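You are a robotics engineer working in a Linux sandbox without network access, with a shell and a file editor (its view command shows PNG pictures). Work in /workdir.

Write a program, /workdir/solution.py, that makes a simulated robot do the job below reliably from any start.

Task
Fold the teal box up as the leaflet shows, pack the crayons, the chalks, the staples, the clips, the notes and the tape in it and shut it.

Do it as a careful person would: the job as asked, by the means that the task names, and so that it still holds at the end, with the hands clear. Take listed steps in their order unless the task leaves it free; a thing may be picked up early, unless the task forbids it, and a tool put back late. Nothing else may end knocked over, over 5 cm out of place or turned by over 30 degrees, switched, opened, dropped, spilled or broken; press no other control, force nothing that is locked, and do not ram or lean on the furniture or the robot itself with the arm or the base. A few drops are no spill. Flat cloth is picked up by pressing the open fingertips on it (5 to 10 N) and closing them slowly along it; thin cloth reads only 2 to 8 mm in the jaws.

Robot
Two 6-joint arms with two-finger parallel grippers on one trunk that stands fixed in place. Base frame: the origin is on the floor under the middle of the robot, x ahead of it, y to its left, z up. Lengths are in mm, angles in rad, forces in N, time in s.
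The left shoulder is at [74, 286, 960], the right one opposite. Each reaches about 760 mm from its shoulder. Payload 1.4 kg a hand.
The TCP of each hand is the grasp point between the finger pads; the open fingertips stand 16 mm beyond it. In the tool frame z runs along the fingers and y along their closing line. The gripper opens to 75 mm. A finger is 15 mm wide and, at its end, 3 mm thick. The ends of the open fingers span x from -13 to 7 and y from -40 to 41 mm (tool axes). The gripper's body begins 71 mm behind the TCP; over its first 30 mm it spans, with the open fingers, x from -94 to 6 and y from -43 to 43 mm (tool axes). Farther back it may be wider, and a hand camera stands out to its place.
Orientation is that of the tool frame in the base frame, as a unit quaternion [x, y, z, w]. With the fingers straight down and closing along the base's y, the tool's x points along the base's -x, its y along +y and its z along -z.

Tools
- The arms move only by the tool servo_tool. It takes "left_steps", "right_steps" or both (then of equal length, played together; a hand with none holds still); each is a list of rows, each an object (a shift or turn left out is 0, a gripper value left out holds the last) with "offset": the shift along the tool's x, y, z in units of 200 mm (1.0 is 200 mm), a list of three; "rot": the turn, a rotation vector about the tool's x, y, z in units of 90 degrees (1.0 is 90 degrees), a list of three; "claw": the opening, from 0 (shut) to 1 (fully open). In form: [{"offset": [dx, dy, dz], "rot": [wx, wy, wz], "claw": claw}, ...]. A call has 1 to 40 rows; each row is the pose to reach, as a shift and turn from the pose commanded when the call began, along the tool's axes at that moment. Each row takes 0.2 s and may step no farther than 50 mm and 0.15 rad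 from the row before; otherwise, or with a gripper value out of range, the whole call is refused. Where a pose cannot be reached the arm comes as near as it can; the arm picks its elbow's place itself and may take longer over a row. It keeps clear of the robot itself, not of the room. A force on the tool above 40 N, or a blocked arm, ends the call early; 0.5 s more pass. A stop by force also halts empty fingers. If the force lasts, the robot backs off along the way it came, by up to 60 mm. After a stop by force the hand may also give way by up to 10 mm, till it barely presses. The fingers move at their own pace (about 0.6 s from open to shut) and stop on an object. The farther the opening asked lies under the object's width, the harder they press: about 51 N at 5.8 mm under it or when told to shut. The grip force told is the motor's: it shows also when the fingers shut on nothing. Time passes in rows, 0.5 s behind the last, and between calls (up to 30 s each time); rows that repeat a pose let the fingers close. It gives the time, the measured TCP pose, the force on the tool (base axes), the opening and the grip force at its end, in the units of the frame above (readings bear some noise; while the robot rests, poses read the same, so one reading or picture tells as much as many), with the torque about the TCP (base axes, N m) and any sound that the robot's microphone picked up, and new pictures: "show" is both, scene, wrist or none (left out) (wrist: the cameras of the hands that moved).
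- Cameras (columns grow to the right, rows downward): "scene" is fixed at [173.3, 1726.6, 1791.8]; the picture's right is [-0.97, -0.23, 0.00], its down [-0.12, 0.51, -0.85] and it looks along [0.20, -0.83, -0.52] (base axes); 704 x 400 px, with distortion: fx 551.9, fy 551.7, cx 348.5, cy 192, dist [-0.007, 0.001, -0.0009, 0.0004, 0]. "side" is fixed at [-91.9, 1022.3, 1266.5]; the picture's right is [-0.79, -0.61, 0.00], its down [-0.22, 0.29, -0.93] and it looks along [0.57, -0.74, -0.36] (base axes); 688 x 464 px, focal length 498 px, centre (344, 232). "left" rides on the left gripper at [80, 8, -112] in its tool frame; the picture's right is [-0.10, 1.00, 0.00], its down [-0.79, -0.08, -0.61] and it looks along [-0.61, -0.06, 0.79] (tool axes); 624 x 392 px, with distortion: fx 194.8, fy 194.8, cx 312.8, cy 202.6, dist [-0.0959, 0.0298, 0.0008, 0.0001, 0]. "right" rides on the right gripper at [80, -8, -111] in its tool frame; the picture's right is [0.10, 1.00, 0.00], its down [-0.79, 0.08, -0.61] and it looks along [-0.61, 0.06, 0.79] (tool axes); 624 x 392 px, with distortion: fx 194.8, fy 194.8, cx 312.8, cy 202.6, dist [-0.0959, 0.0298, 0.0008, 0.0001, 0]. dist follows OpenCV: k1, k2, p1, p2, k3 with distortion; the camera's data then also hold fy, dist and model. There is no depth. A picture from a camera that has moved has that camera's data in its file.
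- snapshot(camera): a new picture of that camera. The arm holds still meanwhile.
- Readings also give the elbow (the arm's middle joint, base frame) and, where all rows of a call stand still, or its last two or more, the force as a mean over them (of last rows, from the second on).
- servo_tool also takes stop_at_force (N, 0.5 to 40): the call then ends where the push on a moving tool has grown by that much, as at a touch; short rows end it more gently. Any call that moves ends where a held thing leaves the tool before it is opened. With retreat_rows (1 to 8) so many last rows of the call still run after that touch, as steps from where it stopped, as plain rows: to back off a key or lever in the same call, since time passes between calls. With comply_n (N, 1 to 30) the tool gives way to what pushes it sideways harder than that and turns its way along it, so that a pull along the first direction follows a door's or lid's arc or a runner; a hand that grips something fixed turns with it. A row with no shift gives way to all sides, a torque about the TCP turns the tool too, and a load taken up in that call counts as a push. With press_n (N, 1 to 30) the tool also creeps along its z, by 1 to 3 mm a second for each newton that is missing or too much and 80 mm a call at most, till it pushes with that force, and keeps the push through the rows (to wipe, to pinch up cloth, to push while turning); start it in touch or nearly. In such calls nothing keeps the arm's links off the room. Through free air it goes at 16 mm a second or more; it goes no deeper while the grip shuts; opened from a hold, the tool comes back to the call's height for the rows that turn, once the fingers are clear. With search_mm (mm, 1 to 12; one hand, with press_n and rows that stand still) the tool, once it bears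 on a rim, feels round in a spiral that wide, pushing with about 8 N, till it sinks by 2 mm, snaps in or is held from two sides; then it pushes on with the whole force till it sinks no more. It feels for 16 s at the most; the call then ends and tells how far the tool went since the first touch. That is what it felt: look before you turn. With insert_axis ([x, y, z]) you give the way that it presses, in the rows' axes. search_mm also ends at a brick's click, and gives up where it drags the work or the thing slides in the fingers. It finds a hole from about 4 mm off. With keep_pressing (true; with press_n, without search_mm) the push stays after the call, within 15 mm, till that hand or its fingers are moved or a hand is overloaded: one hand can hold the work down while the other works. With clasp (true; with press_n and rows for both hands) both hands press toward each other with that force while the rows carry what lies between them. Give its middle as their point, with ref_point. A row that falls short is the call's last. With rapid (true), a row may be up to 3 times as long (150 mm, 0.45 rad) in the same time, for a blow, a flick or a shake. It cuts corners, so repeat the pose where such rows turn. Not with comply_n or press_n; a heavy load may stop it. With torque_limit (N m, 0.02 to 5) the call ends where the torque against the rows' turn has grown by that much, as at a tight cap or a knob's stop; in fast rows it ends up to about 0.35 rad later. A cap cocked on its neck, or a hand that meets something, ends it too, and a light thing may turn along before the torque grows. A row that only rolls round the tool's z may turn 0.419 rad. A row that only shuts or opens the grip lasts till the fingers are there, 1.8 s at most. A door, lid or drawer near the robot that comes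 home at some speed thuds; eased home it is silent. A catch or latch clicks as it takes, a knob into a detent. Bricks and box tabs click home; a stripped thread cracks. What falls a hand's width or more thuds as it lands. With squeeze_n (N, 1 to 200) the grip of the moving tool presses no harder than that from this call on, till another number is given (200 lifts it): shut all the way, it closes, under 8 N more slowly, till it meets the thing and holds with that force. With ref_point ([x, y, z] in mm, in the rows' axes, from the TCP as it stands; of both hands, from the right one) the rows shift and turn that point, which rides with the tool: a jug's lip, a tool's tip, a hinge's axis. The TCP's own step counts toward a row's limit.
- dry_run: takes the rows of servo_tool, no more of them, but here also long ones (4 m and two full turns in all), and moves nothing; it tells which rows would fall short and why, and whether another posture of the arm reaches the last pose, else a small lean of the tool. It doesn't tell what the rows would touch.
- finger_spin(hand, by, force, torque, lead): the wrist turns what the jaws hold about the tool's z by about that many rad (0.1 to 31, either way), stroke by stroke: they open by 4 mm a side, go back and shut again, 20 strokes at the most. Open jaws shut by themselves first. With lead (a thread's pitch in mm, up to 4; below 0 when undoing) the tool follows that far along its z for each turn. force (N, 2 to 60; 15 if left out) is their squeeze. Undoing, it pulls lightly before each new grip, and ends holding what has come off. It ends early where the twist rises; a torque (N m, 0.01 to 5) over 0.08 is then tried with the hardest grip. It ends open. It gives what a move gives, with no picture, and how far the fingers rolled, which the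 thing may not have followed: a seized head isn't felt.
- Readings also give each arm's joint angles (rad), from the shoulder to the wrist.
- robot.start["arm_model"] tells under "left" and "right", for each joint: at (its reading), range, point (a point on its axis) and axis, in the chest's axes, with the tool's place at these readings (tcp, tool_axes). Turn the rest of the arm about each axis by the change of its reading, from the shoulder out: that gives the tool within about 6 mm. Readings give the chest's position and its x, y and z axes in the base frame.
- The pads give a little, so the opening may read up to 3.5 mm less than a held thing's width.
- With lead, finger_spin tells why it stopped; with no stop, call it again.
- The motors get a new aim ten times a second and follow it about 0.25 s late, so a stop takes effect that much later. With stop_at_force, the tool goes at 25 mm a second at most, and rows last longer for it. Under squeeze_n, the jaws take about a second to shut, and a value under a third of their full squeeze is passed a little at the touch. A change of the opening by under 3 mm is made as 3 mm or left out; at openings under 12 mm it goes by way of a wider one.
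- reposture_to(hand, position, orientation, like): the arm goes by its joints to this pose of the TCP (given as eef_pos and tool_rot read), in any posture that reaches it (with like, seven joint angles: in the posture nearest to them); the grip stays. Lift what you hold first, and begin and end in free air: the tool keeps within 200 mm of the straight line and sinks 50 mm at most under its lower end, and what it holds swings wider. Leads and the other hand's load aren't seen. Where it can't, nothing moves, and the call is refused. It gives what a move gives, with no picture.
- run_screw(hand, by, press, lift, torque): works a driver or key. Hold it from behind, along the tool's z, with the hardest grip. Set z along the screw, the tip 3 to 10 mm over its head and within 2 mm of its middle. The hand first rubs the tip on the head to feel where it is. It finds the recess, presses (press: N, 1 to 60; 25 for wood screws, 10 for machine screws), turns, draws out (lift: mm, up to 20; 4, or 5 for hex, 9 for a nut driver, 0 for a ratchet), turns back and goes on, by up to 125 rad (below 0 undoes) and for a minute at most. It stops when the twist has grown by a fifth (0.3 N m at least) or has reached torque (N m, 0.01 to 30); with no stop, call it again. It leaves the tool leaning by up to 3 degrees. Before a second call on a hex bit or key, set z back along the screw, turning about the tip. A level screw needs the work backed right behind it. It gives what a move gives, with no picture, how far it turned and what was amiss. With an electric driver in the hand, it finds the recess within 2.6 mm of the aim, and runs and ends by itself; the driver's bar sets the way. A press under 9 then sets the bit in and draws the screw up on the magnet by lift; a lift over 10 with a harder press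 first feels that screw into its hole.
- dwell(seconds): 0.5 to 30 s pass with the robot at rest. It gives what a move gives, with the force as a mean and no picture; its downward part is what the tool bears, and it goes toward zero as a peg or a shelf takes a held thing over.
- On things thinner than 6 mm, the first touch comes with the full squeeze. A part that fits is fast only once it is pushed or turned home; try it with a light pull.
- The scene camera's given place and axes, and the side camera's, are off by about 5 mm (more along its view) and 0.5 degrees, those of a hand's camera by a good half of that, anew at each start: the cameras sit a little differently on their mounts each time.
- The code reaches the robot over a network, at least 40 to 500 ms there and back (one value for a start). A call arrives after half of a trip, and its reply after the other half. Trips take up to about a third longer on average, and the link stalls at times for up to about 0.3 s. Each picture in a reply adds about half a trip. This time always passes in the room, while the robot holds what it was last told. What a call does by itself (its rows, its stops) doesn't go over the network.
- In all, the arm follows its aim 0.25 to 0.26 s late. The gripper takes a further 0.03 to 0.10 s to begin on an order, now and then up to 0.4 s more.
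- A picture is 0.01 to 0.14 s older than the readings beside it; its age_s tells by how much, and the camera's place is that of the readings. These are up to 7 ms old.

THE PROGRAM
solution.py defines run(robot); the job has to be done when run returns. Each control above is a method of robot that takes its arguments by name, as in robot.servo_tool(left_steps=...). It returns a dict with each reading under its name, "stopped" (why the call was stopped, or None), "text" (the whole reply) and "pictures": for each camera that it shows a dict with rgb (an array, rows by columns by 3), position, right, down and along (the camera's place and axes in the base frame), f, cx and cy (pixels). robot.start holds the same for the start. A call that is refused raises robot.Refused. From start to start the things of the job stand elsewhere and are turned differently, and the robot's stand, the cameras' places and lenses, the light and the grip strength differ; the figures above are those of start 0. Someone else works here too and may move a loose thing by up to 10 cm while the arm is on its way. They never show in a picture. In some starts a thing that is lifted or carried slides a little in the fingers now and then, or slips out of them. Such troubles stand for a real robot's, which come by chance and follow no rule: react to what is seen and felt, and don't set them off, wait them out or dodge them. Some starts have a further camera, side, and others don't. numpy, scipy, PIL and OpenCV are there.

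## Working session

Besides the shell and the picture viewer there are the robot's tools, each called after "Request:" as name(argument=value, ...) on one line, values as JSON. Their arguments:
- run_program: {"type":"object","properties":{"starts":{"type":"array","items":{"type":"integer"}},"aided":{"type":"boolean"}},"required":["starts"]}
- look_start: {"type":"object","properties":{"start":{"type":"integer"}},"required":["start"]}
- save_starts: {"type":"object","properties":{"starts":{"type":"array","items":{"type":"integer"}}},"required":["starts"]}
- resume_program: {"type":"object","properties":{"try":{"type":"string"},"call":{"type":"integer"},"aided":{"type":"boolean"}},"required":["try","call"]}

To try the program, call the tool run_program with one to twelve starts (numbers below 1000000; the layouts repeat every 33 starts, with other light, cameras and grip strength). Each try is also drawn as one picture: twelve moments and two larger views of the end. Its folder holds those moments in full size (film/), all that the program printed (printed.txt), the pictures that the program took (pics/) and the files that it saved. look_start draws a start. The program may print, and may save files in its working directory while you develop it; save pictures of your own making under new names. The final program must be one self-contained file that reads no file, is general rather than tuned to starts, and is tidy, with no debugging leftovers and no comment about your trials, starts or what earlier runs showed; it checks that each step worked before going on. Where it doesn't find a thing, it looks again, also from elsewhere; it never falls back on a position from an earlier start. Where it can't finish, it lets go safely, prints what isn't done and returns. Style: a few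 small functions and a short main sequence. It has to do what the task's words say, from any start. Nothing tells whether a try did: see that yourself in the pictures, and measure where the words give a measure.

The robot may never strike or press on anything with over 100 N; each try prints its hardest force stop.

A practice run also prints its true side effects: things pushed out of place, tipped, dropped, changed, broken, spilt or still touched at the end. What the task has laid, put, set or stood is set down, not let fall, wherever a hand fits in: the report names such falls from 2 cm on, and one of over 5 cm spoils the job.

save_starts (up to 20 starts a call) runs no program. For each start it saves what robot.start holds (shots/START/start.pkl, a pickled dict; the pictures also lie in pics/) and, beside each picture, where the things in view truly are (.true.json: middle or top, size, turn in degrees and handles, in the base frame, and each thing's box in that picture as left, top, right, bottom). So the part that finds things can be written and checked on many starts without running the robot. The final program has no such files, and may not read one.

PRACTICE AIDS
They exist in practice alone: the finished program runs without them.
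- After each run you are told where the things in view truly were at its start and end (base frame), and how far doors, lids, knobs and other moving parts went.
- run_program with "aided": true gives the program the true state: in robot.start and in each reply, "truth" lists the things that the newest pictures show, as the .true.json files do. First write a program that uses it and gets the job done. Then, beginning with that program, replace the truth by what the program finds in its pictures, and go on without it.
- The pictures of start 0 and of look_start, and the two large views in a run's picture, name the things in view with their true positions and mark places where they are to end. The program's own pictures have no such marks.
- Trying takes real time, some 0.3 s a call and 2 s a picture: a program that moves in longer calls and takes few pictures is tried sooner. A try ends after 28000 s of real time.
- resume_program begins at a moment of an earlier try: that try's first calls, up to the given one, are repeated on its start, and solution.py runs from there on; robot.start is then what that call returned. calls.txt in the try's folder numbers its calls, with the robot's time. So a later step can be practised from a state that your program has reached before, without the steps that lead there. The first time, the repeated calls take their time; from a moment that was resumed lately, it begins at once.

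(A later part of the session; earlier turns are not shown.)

```bash
cd /workdir; cat src/e_look.py src/e_map.py
```

```text
# ---------------------------------------------------------------- looking at the box

GLANCES = [(5, 0), (25, 0), (10, 60), (10, -60)]             # the hand's pitch and roll when it looks at the box


def placed(frame, aims):
    """Aims given in the box frame, for the box in this frame."""
    return [Aim(frame @ local, gap, frame[:3, :3] @ push) for local, gap, push in aims]


class Job(Rig):
    """The rig with what is known of the box and its surroundings."""

    def __init__(self, robot):
        super().__init__(robot)
        self.frame = on_table(400, 200, -90)
        self.angles = dict.fromkeys(NAMES, 0.0)
        self.things, self.misfit = {}, np.zeros(len(NAMES))
        self.edge = self.clearing = self.airspace = None

    def holds(self, arm):
        """Whether an arm has a thing in its jaws."""
        return arm.load is not None and abs(arm.opening + 1 - THINGS[arm.load].size[1]) < 6

    def local(self, arm):
        """An arm's fingertips in the box frame."""
        return inv(self.frame) @ arm.tip()

    def panel(self, name, changes={}):
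        """A panel's pose in the box frame, with some angles changed."""
        return panel_frames({**self.angles, **changes})[NAMES.index(name)]

    def rim(self, changes={}):
        return carried(panel_frames({**self.angles, **changes})[RIM_PANEL], RIM_POINT)

    def raised(self, but=(), changes={}):
        """Points on the rims of the panels that stand off the table, in the box frame."""
        wanted = (self.rim(changes)[:, 2] > 8) & ~np.isin(RIM_PANEL, [NAMES.index(name) for name in but])
        return np.vstack([-Z * 1e3, self.rim(changes)[wanted][::2]])

    def travel(self, arm, target, gap=None):
        """Go to a pose, by way of a height at which the hand clears the box unless it is near.  A load is kept low."""
        def ends(height):
            return [shift(0, 0, max(TABLE + height - spot[2, 3], 0)) @ spot for spot in (arm.goal, target)]

        def is_clear(height):
            route = arm.tip(np.linspace(*map(arm.nearest, ends(height)), 16))
            return clearance(inv(self.frame) @ route, JAWS, self.rim()[::2]).min() > 25

        top = 0 if max(apart(arm.goal, target)) < 20 else int(max(self.rim()[:, 2].max(), 40)) + 35
        start, end = ends(next(filter(is_clear, range(85, top, 15) if arm.load else ()), top))
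        self.play({arm: arm.line([Aim(start)], 35) + arm.swing(end, gap) + arm.line([Aim(target)], 35)})

    def aims(self, poses, gap=None, down=0):
        return [Aim(self.frame @ local, gap, -down * Z) for local in poses]

    def placed(self, aims):
        return placed(self.frame, aims)

    def from_shoulder(self, arm, point, pitch=0, roll=0):
        """The pose in the box frame at a point of it, leaning away from the arm's shoulder."""
        return pointing(point, heading(point - apply(inv(self.frame), arm.shoulder)), pitch, roll)


def measure(job, arm, view, guesses=({},), scores=0, tilt=1.0):
    """Fit the box to a view, which adds to the scores of the guesses at its angles; gives them if it shows well."""
    pivot, place, unsure = job.local(arm)[:3, 3], place_of(job.frame), list(guesses[0])
    loose = {name: 4 if name in unsure else 2 for name in NAMES if name in unsure or 4 < abs(job.angles[name]) != 90}
    for patch in (patch for name in THINGS for patch in patches(view, name)):
        view.hide(patch, 4)
    for widely in (False, True):
        if widely:
            around = itertools.product(range(-120, 121, 30), range(-120, 121, 30), range(-36, 37, 12))
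            place = search_box([view], job.angles, place + np.array(list(around)))[0]
        frame = fit_box(view, on_table(*place), job.angles, {}, (24, 16, 8), pivot, tilt, unsure)[0]
        frame, angles, _, _ = fit_box(view, frame, job.angles, loose, (8, 4), pivot, tilt, unsure)
        total = scores + (evidence(view, frame, angles, guesses) if unsure else np.zeros(1))
        angles.update(guesses[total.argmax()])
        frame, angles, spread, share = fit_box(view, on_table(*place_of(frame)), angles, loose, (8, 6, 4, 2), pivot, tilt)
        wrong, seen = Coverage(view, frame, angles).mismatch(angles)
        if share - 4 * wrong / seen > 0.55 and spread[3:6].max() < max(4, pivot[2] / 30):
            job.frame, job.angles = frame, angles
            return total
    panels, _, pixels, normals = visible_rim(view, inv(view.pose) @ frame @ panel_frames(angles))
    job.misfit += np.bincount(panels, 1.0 - 2 * teal_edges(view, pixels, normals, 2)[1], len(NAMES))


def viewpoint(job, arm, guesses, visited):
    """A new pose of the hand from which much of the box shows, and the rim of the panel in question tells its angle."""
    name = next(iter(guesses[0]), 'floor')
    middle = job.rim()[np.isin(RIM_PANEL, NAMES.index(name))].mean(0) * [0.8, 0.8, 0]
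    height = max(job.rim(guess)[:, 2].max() for guess in (guesses[0], guesses[len(guesses) // 2], guesses[-1])) + 60
    poses = job.frame @ np.array([job.from_shoulder(arm, middle + [x, y, max(height, 140 + 12 * len(visited))], pitch, roll)
                                  for x in (-90, 0, 90) for y in (-90, 0, 90) for pitch, roll in GLANCES])
    bent = panel_frames({**job.angles, name: job.angles[name] + 8 * (name != 'floor')})

    def worth(hand):
        camera, eye = inv(hand @ arm.mount) @ job.frame, apply(inv(job.frame) @ hand, arm.mount[:3, 3])
        panels, flat, pixels, normals = visible_rim(arm.lens, camera @ panel_frames(job.angles))
        shifts = abs(((arm.lens.project(carried((camera @ bent)[panels], flat)) - pixels) * normals).sum(1))
        likeness = max([(unit(eye - middle) @ unit(before - middle)) for before in visited], default=0)
        return (np.sqrt(np.minimum(shifts[panels == NAMES.index(name)] / 4, 1).sum()) + 0.3 * np.sqrt(len(panels))
                - apart(arm.goal, hand)[1] / 100 - 60 * max(likeness - 0.88, 0)), eye

    hardship = strain(arm.room(poses)) + 3 * intrusion(job, poses)
    best = max(poses[hardship <= hardship.min() + 6], key=lambda hand: worth(hand)[0])
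    visited.append(worth(best)[1])
    return best


def examine(job, arm, guesses=({},), patient=True):
    """Look from one place after another till the pictures agree on a guess at the box's angles; tells whether it showed."""
    scores, shown, visited, before = np.zeros(len(guesses)), 0, [], dict(job.angles)
    firsts = np.array([next(iter(guess.values()), 0) for guess in guesses])
    job.angles.update(guesses[len(guesses) // 2])
    job.misfit = np.zeros(len(NAMES))
    for index in range(6):
        attempt(job, job.travel, arm, viewpoint(job, arm, guesses, visited))
        total = measure(job, arm, job.picture(arm), guesses, scores)
        if total is not None:
            scores, shown = total, shown + 1
            rivals = scores[abs(firsts - firsts[scores.argmax()]) > 10]
            trace(job, None, f'evidence {firsts[scores.argmax()]:.0f} by {scores.max() - rivals.max(initial=-999):.0f}')
            if not len(rivals) or shown > 1 and scores.max() - rivals.max() > 44 - 12 * shown:
                return True
        elif index == 2 and patient and not shown:
            name = NAMES[job.misfit[1:].argmax() + 1]
            if examine(job, arm, outcomes(job, name, -48 * ('ear' in name), 108), False) and name in guesses[0]:
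                return True
    job.angles = job.angles if shown else before
    return shown > 0


def outcomes(job, name, low, high):
    """Guesses at a panel's angle.  A side that was pressed far over has pushed its unfolded ears outward."""
    ears = [ear for ear in NAMES if PANELS[ear][0] == name and name in SIDES and job.angles[ear] < 8]
    return [{name: angle, **dict.fromkeys(ears, splay)} for angle in np.arange(low, high + 1, 4.0)
            for splay in ((0, -12, -24, -36, -48) if ears and angle > 74 else (0,))]


def look(job, arm):
    """Measure the box from where the hand is, or else from above; tells by how much it was off there."""
    here, before = arm.goal[:3, 3], job.frame
    require(measure(job, arm, job.picture(arm)) is not None or examine(job, arm), 'the box was lost from sight')
    return norm(apply(job.frame @ inv(before), here) - here)


def hover(job, arm, local, gap, height=60):
    """Bring the hand over a pose in the box frame, measuring the box from there till it stays put."""
    for _ in range(4):
        job.travel(arm, job.frame @ shift(0, 0, height) @ local, gap)
        if look(job, arm) < 12:
            return job.travel(arm, job.frame @ shift(0, 0, height) @ local, gap)
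    raise Failed('the box does not lie still')


def park(job, arm):
    if apart(arm.goal, arm.parked)[0] > 20:
        job.travel(arm, arm.parked)


def recover(job):
    """After a stop: let go, raise the hands that are near the box, apart if need be, and tell each arm its pose anew."""
    def move(arm, *aims):
        with contextlib.suppress(Stopped):
            job.move(arm, aims, squeeze_n=GRIP if job.holds(arm) else 200)

    for arm in job.arms:
        move(arm, *[Aim(None, 0 if job.holds(arm) else min(arm.opening + 25, JAWS))] * 3)
    for aside, arm in itertools.product((0, 0.4, 1), job.arms):
        rise, away = TABLE + 150 - arm.goal[2, 3], unit((arm.goal - job.other(arm).goal)[:3, 3] * [1, 1, 0])
        if rise > 10:
            move(arm, Aim(shift(*rise * (Z + aside * away)) @ arm.goal))
    for arm in job.arms:
        try:
            job.anchor(arm)
        except job.robot.Refused:
            with contextlib.suppress(Stopped, job.robot.Refused):
                park(job, arm)
                job.anchor(arm)


def attempt(job, step, *details):
    """Do a step; if a move of it is cut short, get the hands free."""
    try:
        step(*details)
    except Stopped:
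        recover(job)


def find_blank(job):
    """Find the flat blank in the first pictures, or else in new ones from above the table."""
    pictures = job.robot.start['pictures']
    views = [arm.view(pictures[arm.name]) for arm in job.arms]
    views += [View(picture) for name, picture in pictures.items() if name not in ('left', 'right')]
    places = list(itertools.product(range(250, 650, 50), range(-400, 500, 50), range(0, 360, 20)))
    for yaw in (-25, 0, -50, None):
        place, cover = search_box(views, job.angles, places)
        if cover > 0.4:
            job.frame = on_table(*place)
            return
        if yaw is not None:
            job.travel(job.left, pointing(job.left.shoulder + apply(turn(Z, yaw), [330, 0, 40]), yaw, 25))
            views = [job.picture(job.left)]
    raise Failed('the box was not found')


def calibrate(job, reach):
    """Learn both cameras' mounts and both arms' joint offsets from pictures of the flat blank, taken within a reach."""
    seen = []
    for arm, side in zip(job.arms, (1, -1)):
        views = []
        for back, height, pitch, roll in ((0, 170, 15, 0), (20, 110, 10, 60), (0, 100, 40, 10), (60, 120, 10, -60)):
            point = np.maximum(job.frame[:3, 3], [400, -np.inf, 0]) + Z * height
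            inward = (arm.shoulder - point) * [1, 1, 0]
            short = max(norm(inward) - reach, 0)
            point = apply(inv(job.frame), point + (back + short) * unit(inward))
            job.travel(arm, job.frame @ job.from_shoulder(arm, point, pitch, roll * side / (1 + short / 250)), JAWS)
            views.append(job.picture(arm))
            if measure(job, arm, views[-1], tilt=4) is not None:
                seen.append((arm, arm.read, inv(job.frame) @ views[-1].pose, place_of(job.frame)))
                job.frame = on_table(*place_of(job.frame))
        arm.fit_mount(views)
        park(job, arm)
    if any(sum(sight[0] is arm for sight in seen) < 2 for arm in job.arms):
        return False

    def misses(x):
        job.left.offsets, job.right.offsets = x[:6] / 20, x[6:12] / 20
        pairs = [(arm.tip(read), on_table(*x[12:]) @ camera @ inv(arm.mount)) for arm, read, camera, _ in seen]
        return np.concatenate([x[:12]] + [np.r_[(a - b)[:3, 3], 200 * rotvec(a[:3, :3] @ b[:3, :3].T)] for a, b in pairs])

    best = least_squares(misses, np.r_[np.zeros(12), seen[0][3]], loss='soft_l1', f_scale=2).x
    job.frame, worst = on_table(*best[12:]), abs(misses(best)[12:]).max()
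    for arm in job.arms:
        arm.goal = arm.tip(arm.joints)
    return worst < 6
# ---------------------------------------------------------------- the table

MAP_CORNER, MAP_CELL, MAP_SHAPE = np.array([0, -600]), 4, (250, 350)
MAP_POINTS = np.dstack([*np.indices(MAP_SHAPE) * MAP_CELL + MAP_CORNER[:, None, None], np.full(MAP_SHAPE, TABLE)])
HAND_SPOTS = [(-44, 0, -185), (-60, 0, -115), (80, 0, -130), (-30, 0, -70)]


def survey(job):
    """Pictures of the whole table, from high above it."""
    views = []
    for arm, looks in ((job.left, ((40, 25), (0, 0), (-15, 30))), (job.right, ((30, 0), (10, 30), (-20, 20)))):
        for yaw, pitch in looks:
            job.travel(arm, pointing(arm.shoulder + apply(turn(Z, yaw), [260 + 3 * pitch, 0, 40]), yaw, pitch), JAWS)
            views.append(job.picture(arm))
        park(job, arm)
    return views


def bare(view):
    """Where a picture shows something like the bare table: grey, bright and smooth."""
    shade = cv2.GaussianBlur(np.log(view.value + 0.1), (0, 0), 1.2)
    return (view.colour < 0.1) & (view.value > 0.6) & (np.hypot(*np.gradient(shade)) < 0.017)


def poll(views, masks):
    """For each spot of the table, the views' votes for and against its lying in their masks; near ones weigh most."""
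    votes = np.zeros(MAP_SHAPE)
    for view, mask in zip(views, masks):
        points = apply(inv(view.pose), MAP_POINTS)
        weight = (unit(points)[..., 2] > 0.45) / norm(points, axis=-1) ** 2
        votes += weight * sample(np.where(mask, 1.0, -1.0) * view.clear, view.project(points), 0)
    return votes


def distances(mask):
    """How far each spot of the table is from those in a mask."""
    return cv2.distanceTransform(np.uint8(~mask), cv2.DIST_L2, 5) * MAP_CELL


def map_table(job, views):
    """Find the table's front edge, and how far each spot is from all that stands round the box and from the leaflet."""
    votes = poll(views, map(bare, views))
    off_card = distances(owners(apply(inv(job.frame), MAP_POINTS).reshape(-1, 3)).reshape(MAP_SHAPE) < 255)
    share = ((votes > 0) & (off_card > 14)).sum(1) / np.maximum(((votes != 0) & (off_card > 14)).sum(1), 20)
    job.edge = MAP_POINTS[np.argmax(np.convolve(share > 0.5, np.ones(10), 'valid') == 10), 0, 0] - MAP_CELL
    free = (votes > 0) | (off_card <= 14) | (MAP_POINTS[..., 0] < job.edge + 28)
    free = distances(distances(~free) > 28) <= 28
    free = distances(distances(free) > 10) > 10
    parts = cv2.connectedComponents(np.uint8(free), connectivity=4)[1]
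    drawings = distances((poll(views, [view.teal for view in views]) > 0) & (off_card > 35) & (MAP_POINTS[..., 0] > job.edge))
    taken = parts != parts[0, 0]
    job.clearing, job.airspace = distances(taken) - distances(~taken), distances(taken & (drawings < 160))


def on_map(image, points):
    return map_coordinates(image, np.moveaxis(points[..., :2] - MAP_CORNER, -1, 0) / MAP_CELL, order=1, mode='nearest')


def intrusion(job, poses):
    """By how much the hand comes too near to the leaflet, which leans back, in each of these poses."""
    balls = spots_at(poses, HAND_SPOTS)
    return np.maximum([105, 65, 50, 55] - on_map(job.airspace, balls - 0.45 * X * (balls[..., 2:] - TABLE)), 0).max(-1)
```

```bash
cd /workdir; cat src/f_plan.py src/g_fold.py
```

```text
# ---------------------------------------------------------------- choosing how to work, and where

# Ways to do a step: for each, its data, the hand's poses in the box frame and a penalty.  The footing must lie on the
# table.  The hand bears down with the given force; that shifts it along its reach, so it should work across that.
# Where the step takes two hands, the other one presses the box down at one of the held points, or goes through one
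# of the held sets of poses, clear of the walls.  The swept points rise in the step and must not be under the platform.
# The box must leave room for a hand in the shunned pose, which is given in the base frame.
Ways = collections.namedtuple('Ways', 'options poses penalties footing down across held walls swept shunned',
                              defaults=(0, 0 * X, None, None, [0 * X], shift(0, 0, 0)))

HOLD = 16
LEANS = np.array([turn(X, tilt) @ turn(Y, -pitch) @ turn(Z, roll)
                  for tilt in (0, -20, 20) for roll in (0, -45, 45) for pitch in (10, 25, 40)])
CELL, CELLS = np.array([25, 30, 15]), np.array([41, 45, 24])     # the grid of places (x, y, yaw) for the box


def clearance(poses, gap, points):
    """How far the hand stays from these points, and its body from the table, in each pose in the box frame."""
    parts = hand_parts(gap)
    room = spots_at(poses, np.vstack([parts[0][4:], parts[1][4:], *parts[2:]]))[..., 2].min(-1)
    local = (points - poses[..., None, :3, 3]) @ poses[..., :3, :3]
    for part in parts:
        faces = np.unique(ConvexHull(part).equations.round(3), axis=0)
        room = np.minimum(room, (local @ faces[:, :3].T + faces[:, 3]).max(-1).min(-1))
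    return room


def strain(room):
    return 40 * np.maximum(0.3 - room, 0) + 1e3 * np.maximum(0.08 - room, 0)


def arms_apart(first, second):
    """The room between two arms; the last but two axes of their balls list poses, of which any two may meet."""
    radii = [np.tile(RADII, balls.shape[-3]) for balls in (first, second)]
    a, b = (np.float32(balls).reshape(*balls.shape[:-3], -1, 3) for balls in (first, second))
    squares = (a * a).sum(-1)[..., None] + (b * b).sum(-1)[..., None, :] - 2 * a @ np.swapaxes(b, -1, -2)
    return ((np.sqrt(abs(squares)) - radii[1]).min(-1) - radii[0]).min(-1)


def bearing(arm, poses, down):
    """The arm's balls in these poses, and where it is told to go so as to bear down in them."""
    joints = arm.solve(poses)[0]
    return np.concatenate([arm.balls(joints, push) for push in ([None, -down * Z] if down else [None])], -3)


def coming(arm, poses):
    """The arm's balls on its way from where it is parked to just over each of these poses."""
    start, ends = arm.solve(arm.parked)[0], arm.solve(shift(0, 0, 70) @ poses)[0]
    return arm.balls(start + (ends[..., None, :] - start) * np.array([[0.5], [0.75], [1]]))


def holds(arm, frames, held, leans):
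    """Sets of poses in which an arm could hold the box, for each of the frames."""
    if held.ndim > 2:
        return frames[:, None, None] @ held
    spots = spots_at(frames, held)
    out = unit((spots - arm.shoulder) * [1, 1, 0])
    poses = np.tile(np.eye(4), (*spots.shape[:2], 1, 1))
    poses[..., :3, :] = np.stack([-out, np.cross(Z, out), 0 * out - Z, spots], -1)
    return (poses[:, :, None] @ leans).reshape(len(frames), -1, 1, 4, 4)


def holding(job, worker, ways, frames, places, poses):
    """The other hand's holds in each frame, and what each costs while the worker goes through its poses in these places."""
    arm = job.other(worker)
    spots = holds(arm, frames, ways.held, LEANS if len(frames) == 1 else LEANS[:3])
    walls = clearance(inv(frames)[:, None] @ spots[:, :, 0], 0, ways.walls)
    own = (strain(arm.room(spots, HOLD).min(-1)) + 25 * (1 + spots[..., -1, 2, 2]) + 3 * intrusion(job, spots).max(-1)
           + 4 * np.maximum(12 - walls, 0))
    balls, theirs = bearing(arm, spots, HOLD), np.hstack([coming(worker, poses[:, 0]), bearing(worker, poses, ways.down)])
    between = np.array([arms_apart(balls[place], other) for place, other in zip(places, theirs)])
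    return spots, own[places] + 0.5 * np.maximum(45 - between, 0) + 2 * np.maximum(18 - between, 0)


def costs(job, ways, frames):
    """The cost of each way for each arm, with the box in each of these frames."""
    poses, across = frames[:, None, None] @ ways.poses, frames[:, None, :3, :3] @ ways.across
    overhang = sum(np.maximum(limit - spots_at(frames, points)[..., 0].min(1), 0)
                   for limit, points in ((job.edge, ways.footing), (PLATFORM_FRONT + 15, ways.swept)))
    gaps = norm(spots_at(frames, job.raised()[::3])[:, :, None] - apply(ways.shunned, HAND_SPOTS), axis=-1).min((1, 2))
    overhang += 0.4 * np.maximum(80 - gaps, 0)
    table = np.zeros((len(frames), 2, 1)) + ways.penalties + (5 * overhang[:, None] + 3 * intrusion(job, poses).max(2))[:, None]
    for own, arm in zip(np.swapaxes(table, 0, 1), job.arms):
        reach = (poses[..., :3, 3] - arm.shoulder) * [1, 1, 0]
        own += strain(arm.room(poses, ways.down).min(2)) + np.maximum(norm(reach, axis=-1).max(2) - 450, 0) / 6
        own += 100 * np.maximum(abs((unit(reach[:, :, 0]) * across).sum(-1) + 0.1) - 0.5, 0)
        if ways.held is not None:
            hopeful = own <= np.minimum(own.min(1, keepdims=True) + 15, max(own.min() + 15, 45))
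            places, index = np.unique(np.nonzero(hopeful)[0], return_inverse=True)
            own[hopeful] += holding(job, arm, ways, frames[places], index, poses[hopeful])[1].min(1)
            own[~hopeful] += 300
    return table


def choose(job, ways):
    """The best arm and way where the box lies; the other arm is parked."""
    table = costs(job, ways, job.frame[None])[0]
    arm, way = np.unravel_index(table.argmin(), table.shape)
    park(job, job.arms[1 - arm])
    trace(job, job.arms[arm], f'choose {table.min():.0f}')
    return job.arms[arm], ways.options[way]


def choose_pair(job, ways):
    """The best working arm and way for two hands, and the other hand's poses in the box frame; the worker is parked."""
    frames, places = job.frame[None], [0] * len(ways.poses)
    spots, extras = zip(*(holding(job, arm, ways, frames, places, job.frame @ ways.poses) for arm in job.arms))
    table = costs(job, ways._replace(held=None), frames)[0, ..., None] + extras
    arm, way, hold = np.unravel_index(table.argmin(), table.shape)
    park(job, job.arms[arm])
    trace(job, job.arms[arm], f'choose hold {(inv(job.frame) @ spots[arm][0, hold])[0, :3, 3].round()} cost {table.min():.0f} {extras[arm][way, hold]:.0f}')
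    return job.arms[arm], ways.options[way], inv(job.frame) @ spots[arm][0, hold]


def press(job, arm, spot, gap=None, force=HOLD):
    """Come down gently on a spot of the box and bear on it."""
    job.move(arm, job.aims([shift(0, 0, 13) @ spot], gap), squeeze_n=200)
    job.move(arm, job.aims([shift(0, 0, -3) @ spot] * 2) + job.aims([spot], down=force), step=1.7)


def hold_floor(job, ways, path, height, force=HOLD):
    """Press the floor down with one hand and bring the other over the start of its path; gives that arm and its way."""
    arm, option, (spot,) = choose_pair(job, ways)
    hover(job, job.other(arm), spot, 0, 70)
    press(job, job.other(arm), spot, 0, force)
    start = path(option)[0]
    job.travel(arm, job.frame @ shift(0, 0, height) @ start.pose, start.gap)
    measure(job, arm, job.picture(arm))
    return arm, option


def lift_off(job, arm):
    job.move(arm, [Aim(), Aim(shift(0, 0, 8) @ arm.goal), Aim(shift(0, 0, 100) @ arm.goal)])


def pinch(point, direction, flip):
    """The jaws across the flat card, their tips at this point of it and pointing this way along it."""
    along = np.r_[cos_sin(direction), 0]
    return pose(np.array([np.cross(flip * Z, along), flip * Z, along]).T, [*point, CARD / 2])


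def side_grips(job, rows, pitches, depth):
    """Grips from above on the sides that stand up, and their penalties."""
    sides = {name: sign for name, sign in (('left side', -1), ('right side', 1)) if job.angles[name] > 50}
    grips = np.array([job.panel(name) @ pinch((sign * (152 - depth), y), 90 + sign * 90 + pitch, flip)
                      for name, sign in sides.items() for y in rows for pitch in pitches for flip in (1, -1)])
    return grips, 3 * np.maximum(8 - clearance(grips, 24, job.raised(sides)), 0)


def grasp(job, arm, grip, gap, force):
    """Close the jaws on a standing panel."""
    hover(job, arm, grip @ shift(0, 0, -45), gap, 25)
    job.move(arm, job.aims([grip @ shift(0, 0, -45), grip]), step=12)
    job.move(arm, job.aims([grip] * 4, 0), squeeze_n=force)
    if arm.opening < 0.8:
        raise Stopped


def release(job, arm, gap):
    back = arm.goal @ shift(0, 0, -45)
    job.move(arm, [Aim()] * 2 + [Aim(None, gap)] * 3 + [Aim(back), Aim(shift(0, 0, 45) @ back)], squeeze_n=200)


def crowding(job, frames):
    """By how much the box comes too near to other things, or to the robot, in each of these frames."""
    rim = spots_at(frames, job.rim()[::6])
    return np.maximum(12 - np.minimum(on_map(job.clearing, rim), rim[..., 0] - np.where(rim[..., 2] > TABLE + 60, 145, 100)).min(-1), 0)


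def carry(job, arm, grip, route):
    """Take the box by a side and slide it along a route."""
    park(job, job.other(arm))
    grasp(job, arm, grip, 30, 30)
    job.move(arm, [Aim(shift(0, 0, 4) @ frame @ grip) for frame in route] + [Aim(route[-1] @ grip)], step=15)
    job.frame = route[-1]
    release(job, arm, 30)
    look(job, arm)


def free_places(job):
    """The cells of the grid round the box through which it may slide, its own first, and the frames there."""
    cells = np.indices(CELLS).reshape(3, -1).T
    places = place_of(job.frame) + ((cells + CELLS // 2) % CELLS - CELLS // 2) * CELL
    near = (abs(places[:, :2] - [job.edge + 180, 210]) < [150, 290]).all(1) | (cells == 0).all(1)
    frames = np.array([on_table(*place) for place in places[near]])
    middles = spots_at(frames, [job.rim().mean(0)])[:, 0, 0]
    free = (crowding(job, frames) <= crowding(job, frames[0]) + 1) & (middles >= min(job.edge + 65, middles[0]))
    return cells[near][free], frames[free]


def slides(job, frames, pairs, grips, penalties):
    """The least effort of sliding the box from the first frame to each, and the step before on that way.

    Nodes number the frames: first with the box let go, then for each grip of each arm.
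    """
    poses, count = frames[:, None] @ grips, len(frames)
    tolls = np.hstack([strain(arm.room(poses) - intrusion(job, poses) / 50) for arm in job.arms])
    usable, (a, b) = tolls < 45, pairs.T
    (pair, hand), (place, grip) = np.nonzero(usable[a] & usable[b]), np.nonzero(usable)
    lengths = 0.7 * norm(np.c_[(frames[a] - frames[b])[:, :2, 3] / 30, (frames[a] - frames[b])[:, :2, 0] * 4], axis=1)
    lengths += crowding(job, frames)[pairs].sum(1) / 6
    efforts = np.r_[lengths[pair] + tolls[a[pair], hand] / 15, 3 + np.tile(penalties, 2)[grip] / 2 + tolls[usable] / 6]
    ends = np.r_[a[pair] + count * (hand + 1), place], np.r_[b[pair] + count * (hand + 1), place + count * (grip + 1)]
    return dijkstra(coo_matrix((efforts, ends), 2 * [count + tolls.size]), False, 0, True)


def plan_carries(job, steps, limit, urgent):
    """The carries that take the box to the best place for these steps, and the cost of the urgent ones there."""
    (cells, frames), (grips, penalties) = free_places(job), side_grips(job, (-25, 25), range(-30, 31, 15), 28)
    pairs = cKDTree(cells, boxsize=CELLS).query_pairs(1.5, output_type='ndarray')
    efforts, before = slides(job, frames, pairs, grips, penalties + 15 * (1 + grips[:, 2, 2]))
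    count = len(frames)
    each, wanted = np.full((len(steps), count), 1e3), np.nonzero(np.isfinite(efforts[:count]))[0]
    for row, ways in zip(each, steps):
        for batch in np.array_split(wanted, len(wanted) // 200 + 1):
            row[batch] = costs(job, ways, frames[batch]).min((1, 2))
        wanted = wanted[each[0, wanted] <= each[0].min() + 100]
    worst = each[:urgent].max(0)
    around = np.bincount(pairs.ravel(), np.minimum(worst, 150)[pairs[:, ::-1].ravel()] - 40, count) / 18
    target = (worst + np.minimum(each, 2 * limit).sum(0) + 0.2 * around + efforts[:count] + 5 * crowding(job, frames)).argmin()
    nodes = [target]
    while nodes[0]:
        nodes.insert(0, before[nodes[0]])
    hops = [(divmod(hand - 1, len(grips)), np.array(list(part)) % count)
            for hand, part in itertools.groupby(nodes, lambda node: node // count) if hand]
    trace(job, job.left, f'arrange {worst[0]:.0f} -> {place_of(frames[target]).round()} {each[:, target].round()} hops {[(arm, len(p)) for (arm, _), p in hops]}')
    return [(job.arms[arm], grips[grip], frames[route]) for (arm, grip), route in hops], worst[target]


def arrange(job, steps, limit=18, urgent=1):
    """Unless the urgent first of these steps go well where the box lies, slide it to where all of them go best."""
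    enough = limit
    for _ in range(3):
        here = max(costs(job, ways, job.frame[None]).min() for ways in steps[:urgent])
        if here <= enough or max(map(job.angles.get, SIDES)) <= 50:
            return
        carries, there = plan_carries(job, steps, limit, urgent)
        for details in carries if there < here - 10 else ():
            carry(job, *details)
        enough = max(limit, there + 20)


def review(job, guesses, certain=True):
    """Find out with the nearer hand's camera which guess at the box's angles is true; if one must be, the other helps."""
    for arm in sorted(job.arms, key=lambda arm: norm(job.local(arm)[:3, 3]))[:1 + certain]:
        attempt(job, park, job, job.other(arm))
        if examine(job, arm, guesses, certain):
            mark(job)
            return True
    require(not certain, 'the box was lost from sight')
    return False


def work_on(job, name, wanted, step, tries):
    """Repeat a step till a panel rests at the wanted angle or beyond, looking after each time; tells whether it does."""
    for _ in range(tries):
        if job.angles[name] >= wanted:
            break
        attempt(job, step)
        before = job.angles[name]
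        review(job, outcomes(job, name, *((-60, 108) if 'ear' in name else (max(before - 12, 0), min(before + 60, 108)))))
    return job.angles[name] >= wanted
# ---------------------------------------------------------------- creasing a flap with one hand

LEAN, NIP = 50, 9


class Crease:
    """A way for the jaws to stand across a hinge: one finger on the flat card, the other beyond the flap's edge."""

    def __init__(self, name, along, flip, pitch):
        _, self.outward, distance, outline = PANELS[name]
        self.length = max(np.dot(outline, self.outward[:2])) - distance
        self.force = 2.1 * np.ptp(np.dot(outline, np.cross(Z, self.outward)[:2])) / self.length
        self.hinge = self.outward * distance + abs(np.cross(Z, self.outward)) * along
        self.name, self.flip, self.pitch = name, flip, pitch

    def pose(self, inside, lean, gap, height=0):
        """The inner fingertip this far inside the hinge, the hand leaning inward over it."""
        cos, sin = cos_sin(lean)
        span, across = self.outward * cos + Z * sin, self.flip * np.cross(self.outward, Z)
        along = self.outward * sin - Z * cos
        axes = np.array([across, np.cross(along, across), along]).T @ turn(Y, -self.pitch)[:3, :3]
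        corner = axes[:, 0] * (5 if self.pitch > 0 else -7 if self.pitch < 0 else 0)
        return pose(axes, self.hinge - self.outward * inside + Z * (CARD + height) + span * gap / 2 - corner)

    def stance(self, inside, angle, depth):
        """The lean and the gap at which the outer finger holds the flap at this angle, its edge that far up the pad."""
        cos, sin = cos_sin(angle)
        edge = np.array([inside + self.length * cos, self.length * sin - CARD / 2])
        face = edge - 9 * np.array([cos, sin]) + CARD / 2 * np.array([sin, -cos])
        lean = heading(edge) - np.degrees(np.arcsin(min(depth / norm(edge), 1)))
        lean = np.clip(min(max(lean, angle - 90), heading(face)), -3, LEAN)
        crossing = (inside * sin + CARD) / np.sin(np.radians(angle - lean)) if angle > 90 + lean else 0
        return lean, max(edge @ cos_sin(lean), crossing)


def crease_ways(job, name):
    middle = 200 if 'wing' in name else 0
    options = [Crease(name, middle + along, flip, pitch)
               for along in (-16, 16) for flip in (1, -1) for pitch in range(-15, 36, 5)]
    poses = np.array([[way.pose(20, lean, 50) for lean in (-3, LEAN)] for way in options])
    free = clearance(poses, 50, job.raised([name, *(other for other in NAMES if PANELS[other][0] == name)])).min(1)
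    footing = [way.hinge + way.outward * reach for way in (options[0], options[-1]) for reach in (15, -60)]
    return Ways(options, poses, [abs(way.pitch) for way in options] + 10 * np.maximum(10 - free, 0), footing, 27, PANELS[name][1])


def stand(job, arm, way, inside, lean, gap, force):
    """Set the inner finger down on the card and press."""
    hover(job, arm, way.pose(inside, lean, gap), gap, 45)
    press(job, arm, way.pose(inside, lean, gap), gap, force)


def let_go(job, arm, way, inside, held, free):
    """Let the flap spring back, going from one lean and gap to another about the inner finger, and lift the hand off."""
    stances = np.linspace(held, free, 6)[1:]
    job.move(arm, [Aim(job.frame @ way.pose(inside, lean, gap), gap, -6 * Z) for lean, gap in stances])
    job.move(arm, job.aims([way.pose(inside, *free, height) for height in (0, 6, 70)]))


def pry(job, arm, way, extra, down=25):
    """Break a flat flap's crease: nip its cut edge against the finger on the card and rock the hand inward."""
    away = unit((way.hinge - apply(inv(job.frame), arm.shoulder)) * [1, 1, 0]) @ way.outward
    gap, lean = way.length + NIP + 5.5, -4 - 4 * max(away, 0) - extra       # the load tips the hand away from the shoulder
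    stand(job, arm, way, NIP, lean, gap, down)
    job.move(arm, job.aims([way.pose(NIP, lean, gap - 5)] * 6, 0, down), squeeze_n=22)
    job.move(arm, job.aims([way.pose(NIP, lean, gap - 6) for lean in np.linspace(lean + 8, 32, 5)], 0, down))
    job.move(arm, job.aims([way.pose(NIP, LEAN, gap - 7)], 0, down), squeeze_n=2 * way.force)
    trace(job, arm, f'pry {away:.1f} {lean:.0f}')
    let_go(job, arm, way, NIP, (LEAN, gap - 7), (10, JAWS))


def flatten(job, arm, way, inside, seconds, force=28):
    """With the outer fingertip on the flap that leans far over, press it down onto the card and let it up again."""
    def aim(angle, force):
        cos, sin = cos_sin(angle)
        radius = min(way.length - 7, inside * cos_sin(48)[1] / cos_sin(228 - angle)[1])
        tip = radius * np.array([cos, sin]) + CARD / 2 * np.array([sin, -cos - 1]) + [inside, 0]
        return job.placed([Aim(way.pose(inside, heading(tip), norm(tip)), norm(tip), -force * (Z + way.outward / 4))])[0]

    job.move(arm, [aim(angle, force) for angle in (138, 144, 150, 156, 162, 168, 174, 174, 174)], step=8, squeeze_n=200)
    job.wait(seconds)
    trace(job, arm, 'flat')
    job.move(arm, [aim(angle, force) for angle, force in ((165, 20), (150, 14), (135, 12))], step=8)


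def fold_over(job, arm, way, most, seconds=0, down=24):
    """Stand one finger on the card and carry the raised flap over with the other, like a pair of compasses."""
    start = job.angles[way.name]
    depth = 12 if start > 50 else min(way.length * cos_sin(start)[1], 30)
    inside = max(spot for spot in range(10, int(way.length) + 7) if way.stance(spot, start, depth)[1] < JAWS - 7)
    lean, gap = way.stance(inside, start, depth)
    most = min(most, LEAN + np.degrees(np.arccos(max((4 - inside * cos_sin(LEAN)[0]) / way.length, -1))))
    stand(job, arm, way, inside, lean, JAWS, down)
    stances = [(lean, opening) for opening in np.linspace(JAWS, gap, 5)]
    stances += [way.stance(inside, angle, depth) for angle in np.r_[start:most:6, [most] * 3]]
    job.move(arm, [Aim(job.frame @ way.pose(inside, lean, gap), max(gap - 4, 0), -down * Z)
                   for lean, gap in stances], squeeze_n=2.5 * way.force)
    trace(job, arm, f'fold {inside} {most:.0f} {stances[-1][0]:.0f} {stances[-1][1]:.0f}')
    if seconds:
        flatten(job, arm, way, inside, seconds)
    let_go(job, arm, way, inside, stances[-1], (max(lean, 3), JAWS))


def crease(job, name, wanted, later=(), tries=9):
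    """Bend a flap of the flat card so far over that it comes to rest at the wanted angle."""
    def step():
        arrange(job, [crease_ways(job, flap) for flap in (name, *later)])
        arm, way = choose(job, crease_ways(job, name))
        trace(job, arm, f'choose way {way.flip} {way.pitch}')
        if job.angles[name] < 8:
            pry(job, arm, way, next(extras))
        elif job.angles[name] <= 50:
            fold_over(job, arm, way, 117)
        else:
            fold_over(job, arm, way, 132 if wanted > 75 else 126, 0 if wanted < 75 else 12)

    extras = itertools.cycle((0, 2.5, -2))
    return work_on(job, name, wanted, step, tries)
```

```bash
cd /workdir; cat src/h_tray.py src/k_main.py src/z_dev.py
```

```text
# ---------------------------------------------------------------- ears and walls

# How far an ear is bent, and where it should rest: clear of the rising wall and, in front, beyond the slot in the floor.
SWEPT = {'front': (164, 96), 'back': (157, 78)}
FINGERTIPS = np.array([(x, y, z) for xs, half, z in (((-7, 5), 3, 0), ((-28, 5), 8.7, -30)) for x in xs for y in (-half, half)])


def floor_points(rows):
    return np.array([(x, y, CARD) for x in (-55, 0, 55) for y in rows])


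def behind_ear(job, name, yaw, angle):
    """The pose in which the shut fingertips touch the back of an ear at this angle, leaning so that they alone do."""
    side, outward = PANELS[name][:2]
    ear = job.panel(name, {name: angle, side: 90})
    ahead, hand = ear[:3, 2], pointing((0, 0, 0), yaw)
    reaches = apply(hand, FINGERTIPS) @ ahead
    hand = turn(np.cross(ahead, Z), heading([30, reaches[4:].max() - reaches[:4].max() + 2])) @ hand
    corners = apply(hand, FINGERTIPS[:4])
    middle = corners.mean(0)
    height = np.interp(angle, (0, 60), (8.5, 17)) + middle[2] - corners[:, 2].min()
    depth = ((corners - middle) @ ahead).max()
    return shift(*apply(ear, (106.5 + height) * PANELS[side][1] + 113 * outward - depth * Z) - middle) @ hand


def beside(job, name, yaw, distance):
    """The pose with the shut fingertips at this distance outside the side that bears an ear."""
    spot, (side, outward) = behind_ear(job, name, yaw, 0), PANELS[name][:2]
    return shift(*distance * PANELS[side][1] - 70 * outward + (33 - spot[2, 3]) * Z) @ spot


def ear_ways(job, name):
    """Hands for sweeping an ear.  They must touch it low down at first, or the side leans over and the ear jams."""
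    yaws = range(0, 360, 20)
    angles = (-68, -20, 30, 90, SWEPT[name.split()[1]][0])
    poses = np.array([[behind_ear(job, name, yaw, angle) for angle in angles] + [beside(job, name, yaw, 15)] for yaw in yaws])
    free = clearance(poses[:, :-1], 0, job.raised([name])).min(1)
    penalties = 60 * (1 + poses[:, :, 2, 2]).mean(1) + 2 * np.maximum(5 - free, 0)
    held = floor_points(-PANELS[name][1][1] * np.array([0, 42]))
    return Ways(yaws, poses, penalties, floor_points([-40, 40]), held=held, walls=job.raised()[::2])


def right_side(job, arm, name, yaw):
    """Push the side that bears an ear upright again; one that leans outward would let the wall jam the ear."""
    side, outside = PANELS[name][0], beside(job, name, yaw, 18)
    job.move(arm, job.aims([shift(*18 * PANELS[side][1]) @ behind_ear(job, name, yaw, 0), outside]))
    job.move(arm, job.placed([Aim(beside(job, name, yaw, 0), 0, -4 * PANELS[side][1])] * 3), step=5)
    trace(job, arm, 'side')
    job.move(arm, job.aims([outside]), step=10)
    job.angles[side] = 91


def fold_ear(job, name):
    """Sweep an ear in with the shut fingertips, while the other hand holds the floor."""
    def sweep(yaw):
        start = job.angles[name]
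        return [Aim(behind_ear(job, name, yaw, angle), 0, job.panel(name, {name: angle})[:3, 2] * np.clip((angle - start) / 10, 0, 2.2))
                for angle in np.linspace(start - 24, most, 18)]

    def step():
        arrange(job, [ear_ways(job, name)], 25)
        arm, yaw = hold_floor(job, ear_ways(job, name), sweep, 70)
        aims = job.placed(sweep(yaw))
        job.move(arm, aims + aims[-1:] * 2, step=15)
        job.wait(3)
        trace(job, arm, f'ear {yaw} {job.local(arm)[:3, 2].round(1)} {job.local(arm)[:3, 0].round(1)}')
        job.move(arm, job.aims([behind_ear(job, name, yaw, angle) for angle in range(130, 49, -20)]))
        if 'front' in name:
            right_side(job, arm, name, yaw)
        job.move(arm, [Aim(shift(0, 0, 70) @ arm.goal)])
        park(job, arm)
        lift_off(job, job.other(arm))

    most, wanted = SWEPT[name.split()[1]]
    work_on(job, name, wanted, step, 2)
    require(work_on(job, name, 66, step, 3), f'the {name} would not fold')


def lid_corners(job, changes={}):
    return apply(job.panel('lid', changes), [(x, y, 0) for x in (-102, 102) for y in (119, 270)])


def tipped(wall, angle):
    """The tray's pose when tipped over a wall's hinge."""
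    outward = PANELS[wall][1]
    return turn(np.cross(Z, outward), angle, 74 * outward)


def tip_ways(job, wall, most):
    """Grips for tipping the tray.  They must be near the hinge, or the tray turns in the jaws."""
    outward, flat = PANELS[wall][1], job.raised(changes={wall: 0})
    grips, penalties = side_grips(job, outward[1] * np.array([33, 44, 55]), range(-40, 41, 10), 36)
    poses = np.array([tipped(wall, angle) for angle in np.linspace(0, most, 4)]) @ grips[:, None]
    penalties += 4 * np.maximum(12 - clearance(poses[:, -1], 0, flat[(flat @ outward > 120) | (flat[:, 2] < 0)]), 0)
    penalties += np.maximum(50 - spots_at(grips, [-FINGER_END * Z])[:, 0] @ outward, 0) / 2.2
    footing = [(x, outward[1] * y, 0) for x in (-70, 70) for y in (0, 145)]
    return Ways(grips, poses, penalties, footing, down=5, swept=lid_corners(job, {'back wall': 0}))


def raise_wall(job, wall, most, wanted, later=()):
    """Take the tray by a side and tip it over a wall's hinge, so that the table bends the wall up."""
    def step():
        arrange(job, [tip_ways(job, wall, most), *later])
        arm, grip = choose(job, tip_ways(job, wall, most))
        grasp(job, arm, grip, 26, 200)
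        route = [Aim(job.frame @ shift(0, 0, np.interp(angle, (0, 13, 30, 50), (0, 7, 7, 0))) @ tipped(wall, angle) @ grip,
                     0, -np.interp(angle, (30, 50), (2, 5)) * Z) for angle in np.linspace(0, most, 13)]
        job.move(arm, route + route[-1:] * 3)
        trace(job, arm, 'tip')
        job.move(arm, [aim._replace(push=-2 * Z) for aim in route[::-2]] + job.aims([grip]))
        release(job, arm, 34)

    work_on(job, wall, wanted, step, 4)
    require(job.angles[wall] > 10, f'the {wall} would not rise')


# The front flap's way over the ears: the angles of its three creases, the hand's lean and gap, the push in and up.
RAISING = [(90, 20, 9, 8, 55, 8, -6), (91, 36, 9, 8, 55, 7, -8), (91, 54, 9, 10, 55, 5, -10), (91, 72, 10, 10, 55, 3, -12),
           (91, 88, 10, 6, 45, 2, -13)]
CURLING = [(91, 90, 25, 0, 42, 1, -16), (91, 85, 50, 0, 30, 0, -14), (91, 80, 80, 0, 14, 0, -10), (90, 90, 90, 0, 9, 0, -5)]
# A flap that was bent before lets the wall lag behind: it is laid on the ears, and the outer finger catches the wall.
LAYING = [(70, 70, 12, 25, 56, 3, -4), (72, 92, 12, 27, 56, 2, -6)]
# These give the outer fingertip's y and z instead of the angles.  The last two are for a flap that is hooked already.
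CATCHING = [(-86, 29, 27, 44, 4, -5), (-77, 30, 27, 44, 10, -6), (-77, 34, 14, 44, 6, -12)]
PROPPING = [(-128, 26, 35, 72, 0, 0), (-100, 28, 35, 72, 1, 0), (-78, 36, 35, 72, 9, 0), (-78, 36, 35, 44, 9, 0),
            (-78, 32, 24, 40, 9, -4)]
TUCKING = [(-77, 28, 14, 35, 8, -7), (-77, 26, 5, 27, 7, -8), (-77, 24, 0, 18, 6, -8), (-77, 22, 0, 9, 3, -6)]
FLAP = ['front wall', 'wall top', 'inner wall']
HANDS = list(itertools.product((1, -1), (0, 10, 20)))        # which way round the hand is, and its lean along the wall


def behind_flap(job, hand, wall, top, fold, lean, gap):
    """The pose with the inner fingertip behind the front flap's end, at these angles of its creases."""
    flip, pitch = hand
    edge = apply(job.panel('inner wall', dict(zip(FLAP, (wall, top, fold)))), [-20 * flip, -169, 0])
    cos, sin = cos_sin(max(wall + top + fold, 100 - lean))
    tip = np.maximum(edge + 11 * np.array([0, cos, -sin]) - Y * 3 * (wall + top + fold < 190), [-np.inf, -np.inf, 13])
    return pointing(tip, 90, lean, 90 * flip) @ turn(Y, -pitch) @ shift(0, -flip * gap / 2, 0)


def before_wall(hand, y, z, lean, gap):
    """The pose with the outer fingertip at a point in front of the wall."""
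    flip, pitch = hand
    return pointing([-20 * flip, y, z], 90, lean, 90 * flip) @ turn(Y, -pitch) @ shift(0, flip * gap / 2, 0)


def astride(hand, rock=0):
    """The pose with the jaws deep down on both sides of the double wall."""
    flip, pitch = hand
    return pointing([-10 * flip, -68, 16], 90, 0, 90 * flip) @ turn(Y, -pitch) @ turn(Y, -rock, -15 * Z)


def roll_path(job, hand):
    """The aims that take the front flap from where it stands to where it lies level, and those that shut it."""
    def behind(*rows):
        return [Aim(behind_flap(job, hand, *row[:5]), row[4], (0, *row[5:])) for row in rows]

    def before(*rows):
        return [Aim(before_wall(hand, *row[:4]), row[3], (0, *row[4:])) for row in rows]

    wall, top, fold = (job.angles[name] for name in FLAP)
    if top + fold > 72:
        return before(*PROPPING), before(*TUCKING)
    if top + fold > 25:
        start = (wall - 8, top, fold, 25, 56, -2, 0), (wall + 12, top + 8, fold, 25, 56, 3, -1)
        return behind(*start, *LAYING) + before(*CATCHING), behind(*CURLING)
    start = (wall - 5, top, fold, 10, 55, -2, 0), (max(70, wall), top + 5, fold + 4, 10, 55, 4, -1)
    return behind(*start, *RAISING), behind(*CURLING)


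def roll_ways(job):
    paths = [roll_path(job, hand) for hand in HANDS]
    rolling = np.array([[aim.pose for aim in (raising[0], raising[2], raising[-2], curling[0])] for raising, curling in paths])
    held = np.array([(x, y, CARD) for x in (-45, 0, 45) for y in (30, 55)])
    return Ways(HANDS, np.hstack([rolling, rock_ways().poses]), [5 - pitch / 4 for _, pitch in HANDS],
                floor_points([-74, 55]), 16, -0.6 * Y, held, job.raised()[::2])


def rock_ways():
    poses = np.array([[astride(hand, -12), astride(hand, 12)] for hand in HANDS])
    return Ways(HANDS, poses, [pitch / 4 for _, pitch in HANDS], floor_points([-74, 55]), down=21)


def top_ways():
    spots = np.array([turn(Y, tilt, np.array([0, -66, 50])) @ pointing([0, -66, 50], 90, 4, roll)
                      for tilt in range(-30, 31, 10) for roll in (0, 180)])
    return Ways(spots, spots[:, None], 60 * (1 + spots[:, 2, 2]), floor_points([-74, 0]), down=22)


def rock_in(job, arm, hand):
    """Squeeze the double wall and rock it downward, so that its tabs find their slots."""
    rocks = [astride(hand, rock) for rock in (0, 12, -12, 12, -12, 12, -12, 0) for _ in range(3)]
    for squeeze, down in ((24, 21), (36, 25), (48, 25)):
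        job.move(arm, job.aims([astride(hand)] * 6, 0), squeeze_n=squeeze)
        job.move(arm, job.aims(rocks, 0, down), step=10)
        trace(job, arm, 'rocked')
        job.move(arm, job.aims([astride(hand)] * 2) + job.aims([astride(hand)] * 3, 16))
        if job.clicks:
            break
    job.move(arm, job.aims([astride(hand)] * 3 + [shift(0, 0, 90) @ astride(hand)], 50), squeeze_n=200)


def steadied(arm, aim, axis):
    """An aim set back along an axis, since its downward push shifts the hand where the card gives way."""
    joints = arm.solve(aim.pose)[0]
    drift = (arm.tip(joints + arm.give(joints, aim.push * Z)) - arm.tip(joints))[:3, 3] @ axis
    return aim._replace(pose=shift(*-0.45 * drift * axis) @ aim.pose)


def roll_flap(job):
    """Roll the front flap over the ears with one finger and squeeze it shut against the other."""
    def follow(aims):
        aims = [steadied(arm, aim, job.frame[:3, 1]) for aim in job.placed(aims)]
        job.move(arm, aims + aims[-1:], step=5, squeeze_n=200)
        trace(job, arm, 'roll')

    arrange(job, [roll_ways(job), top_ways()], 25)
    arm, hand = hold_floor(job, roll_ways(job), lambda hand: roll_path(job, hand)[0], 45, 21)
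    job.move(job.other(arm), [Aim(None, None, job.frame[:3, :3] @ [0, -3, -21])])
    raising, (tilting, *curling) = roll_path(job, hand)
    follow(raising[:-2])
    follow(raising[-2:])
    for extra in (0, 3, 6):
        follow([tilting._replace(push=tilting.push - extra * Z)])
        if job.local(arm)[2, 3] < tilting.pose[2, 3] + 1:
            break
    follow(curling[:1])
    follow(curling[1:] + [curling[-1]._replace(gap=0)] * 8)
    if 7 < arm.opening < 12:
        job.angles.update(dict.fromkeys(FLAP, 90))
        job.move(arm, [Aim(None, 20)] * 3 + job.aims([astride(hand)]), step=8)
        lift_off(job, job.other(arm))
        park(job, job.other(arm))
        return rock_in(job, arm, hand)
    job.move(arm, [Aim(None, 55)] * 3 + job.aims([shift(0, -10, 90) @ astride(hand)]), step=8)
    park(job, arm)
    lift_off(job, job.other(arm))


def seat_wall(job):
    """Press the double wall down on its top."""
    arrange(job, [top_ways()])
    arm, spot = choose(job, top_ways())
    hover(job, arm, spot, 0, 80)
    press(job, arm, spot, 0, 22)
    trace(job, arm, 'top')
    job.move(arm, job.aims([spot, shift(0, 0, 80) @ spot]))


def rock_again(job):
    arrange(job, [rock_ways(), top_ways()])
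    arm, hand = choose(job, rock_ways())
    hover(job, arm, astride(hand), 40)
    job.move(arm, job.aims([astride(hand)]), step=8)
    rock_in(job, arm, hand)


def lock_wall(job):
    """Make the double front wall and work it down till its tabs click home."""
    def is_double():
        return job.clicks or sum(map(job.angles.get, FLAP)) > 240

    sprung = itertools.product((32, 44, 52), range(0, 61, 10), range(0, 73, 12))
    guesses = [dict(zip(FLAP, angles)) for angles in (*sprung, (90, 90, 90))]
    for _ in range(8):
        attempt(job, rock_again if is_double() else roll_flap, job)
        if not job.clicks:
            review(job, guesses)
        if is_double():
            job.angles.update(dict.fromkeys([*FLAP, *SIDES, 'left front ear', 'right front ear'], 90))
            attempt(job, seat_wall, job)
        if job.clicks:
            return
    raise Failed('the front wall would not lock')
# ---------------------------------------------------------------- the job

def get_bearings(job):
    """Find the blank, learn the arms' errors on it, map the table and find the things to pack."""
    find_blank(job)
    require(any(calibrate(job, reach) for reach in (620, 560, 500)), 'the box could not be measured')
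    views = survey(job)
    map_table(job, views)
    job.things = {name: locate(views, name, BOARD) for name in THINGS}
    for name in THINGS:
        if job.things[name] is None:
            seek(job, name)


def fold_sides(job):
    """Raise the side that is easier to reach, as a handle for moving the box, and crease both till they stand."""
    for index in range(4):
        sides = sorted(SIDES, key=lambda name: costs(job, crease_ways(job, name), job.frame[None]).min())
        if any(job.angles[name] > 50 for name in SIDES) or crease(job, sides[index % 2], 51, tries=4):
            break
    for name in sorted(SIDES, key=job.angles.get, reverse=True):
        crease(job, name, 51)
        crease(job, name, 92, tries=3)
        require(job.angles[name] > 82, f'the {name} would not stand')


def fold_front(job):
    for name in ('left front ear', 'right front ear'):
        fold_ear(job, name)
    raise_wall(job, 'front wall', 70, 24, [roll_ways(job)])


def fold_back(job):
    for name in ('left back ear', 'right back ear'):
        fold_ear(job, name)
    for name, wanted, later in (('left wing', 91, ['right wing', 'tuck']), ('right wing', 91, ['tuck']), ('tuck', 62, [])):
        crease(job, name, 51, later)
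        crease(job, name, wanted, later, 4)
        require(job.angles[name] > wanted - 7, f'the {name} would not fold')
    raise_wall(job, 'back wall', 76, 18)


def pack_all(job):
    """Pack the things, the easiest first, with the box where the lid can be shut too."""
    steps = [lid_ways(job)] + [ways for ways in (pack_ways(job, name) for name in job.things) if ways.penalties.min() < AWKWARD]
    arrange(job, steps, 40, len(steps))
    while job.things:
        pack(job, min(job.things, key=lambda name: max(costs(job, pack_ways(job, name), job.frame[None]).min(), 20)))


def persist(job, step):
    """Do a step, taking it up again where a move was cut short."""
    for _ in range(4):
        try:
            return step(job)
        except (Stopped, job.robot.Refused):
            recover(job)
    raise Failed('the arms were stopped again and again')


def run(robot):
    job = Job(robot)
    steps = {'finding the box and the things': get_bearings, 'folding the sides': fold_sides,
             'raising the front': fold_front, 'locking the front wall': lock_wall,
             'folding the back and the flaps of the lid': fold_back, 'packing': pack_all, 'shutting the lid': shut_lid}
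    try:
        for title in list(steps):
            persist(job, steps[title])
            del steps[title]
        print('The box is folded, packed and shut.')
    except Failed as trouble:
        print(f'Given up, as {trouble}. Not done: {"; ".join(steps)}.')
        recover(job)
    for arm in job.arms:
        with contextlib.suppress(Stopped):
            park(job, arm)
def trace(*args):
    pass


def mark(*args):
    pass
```

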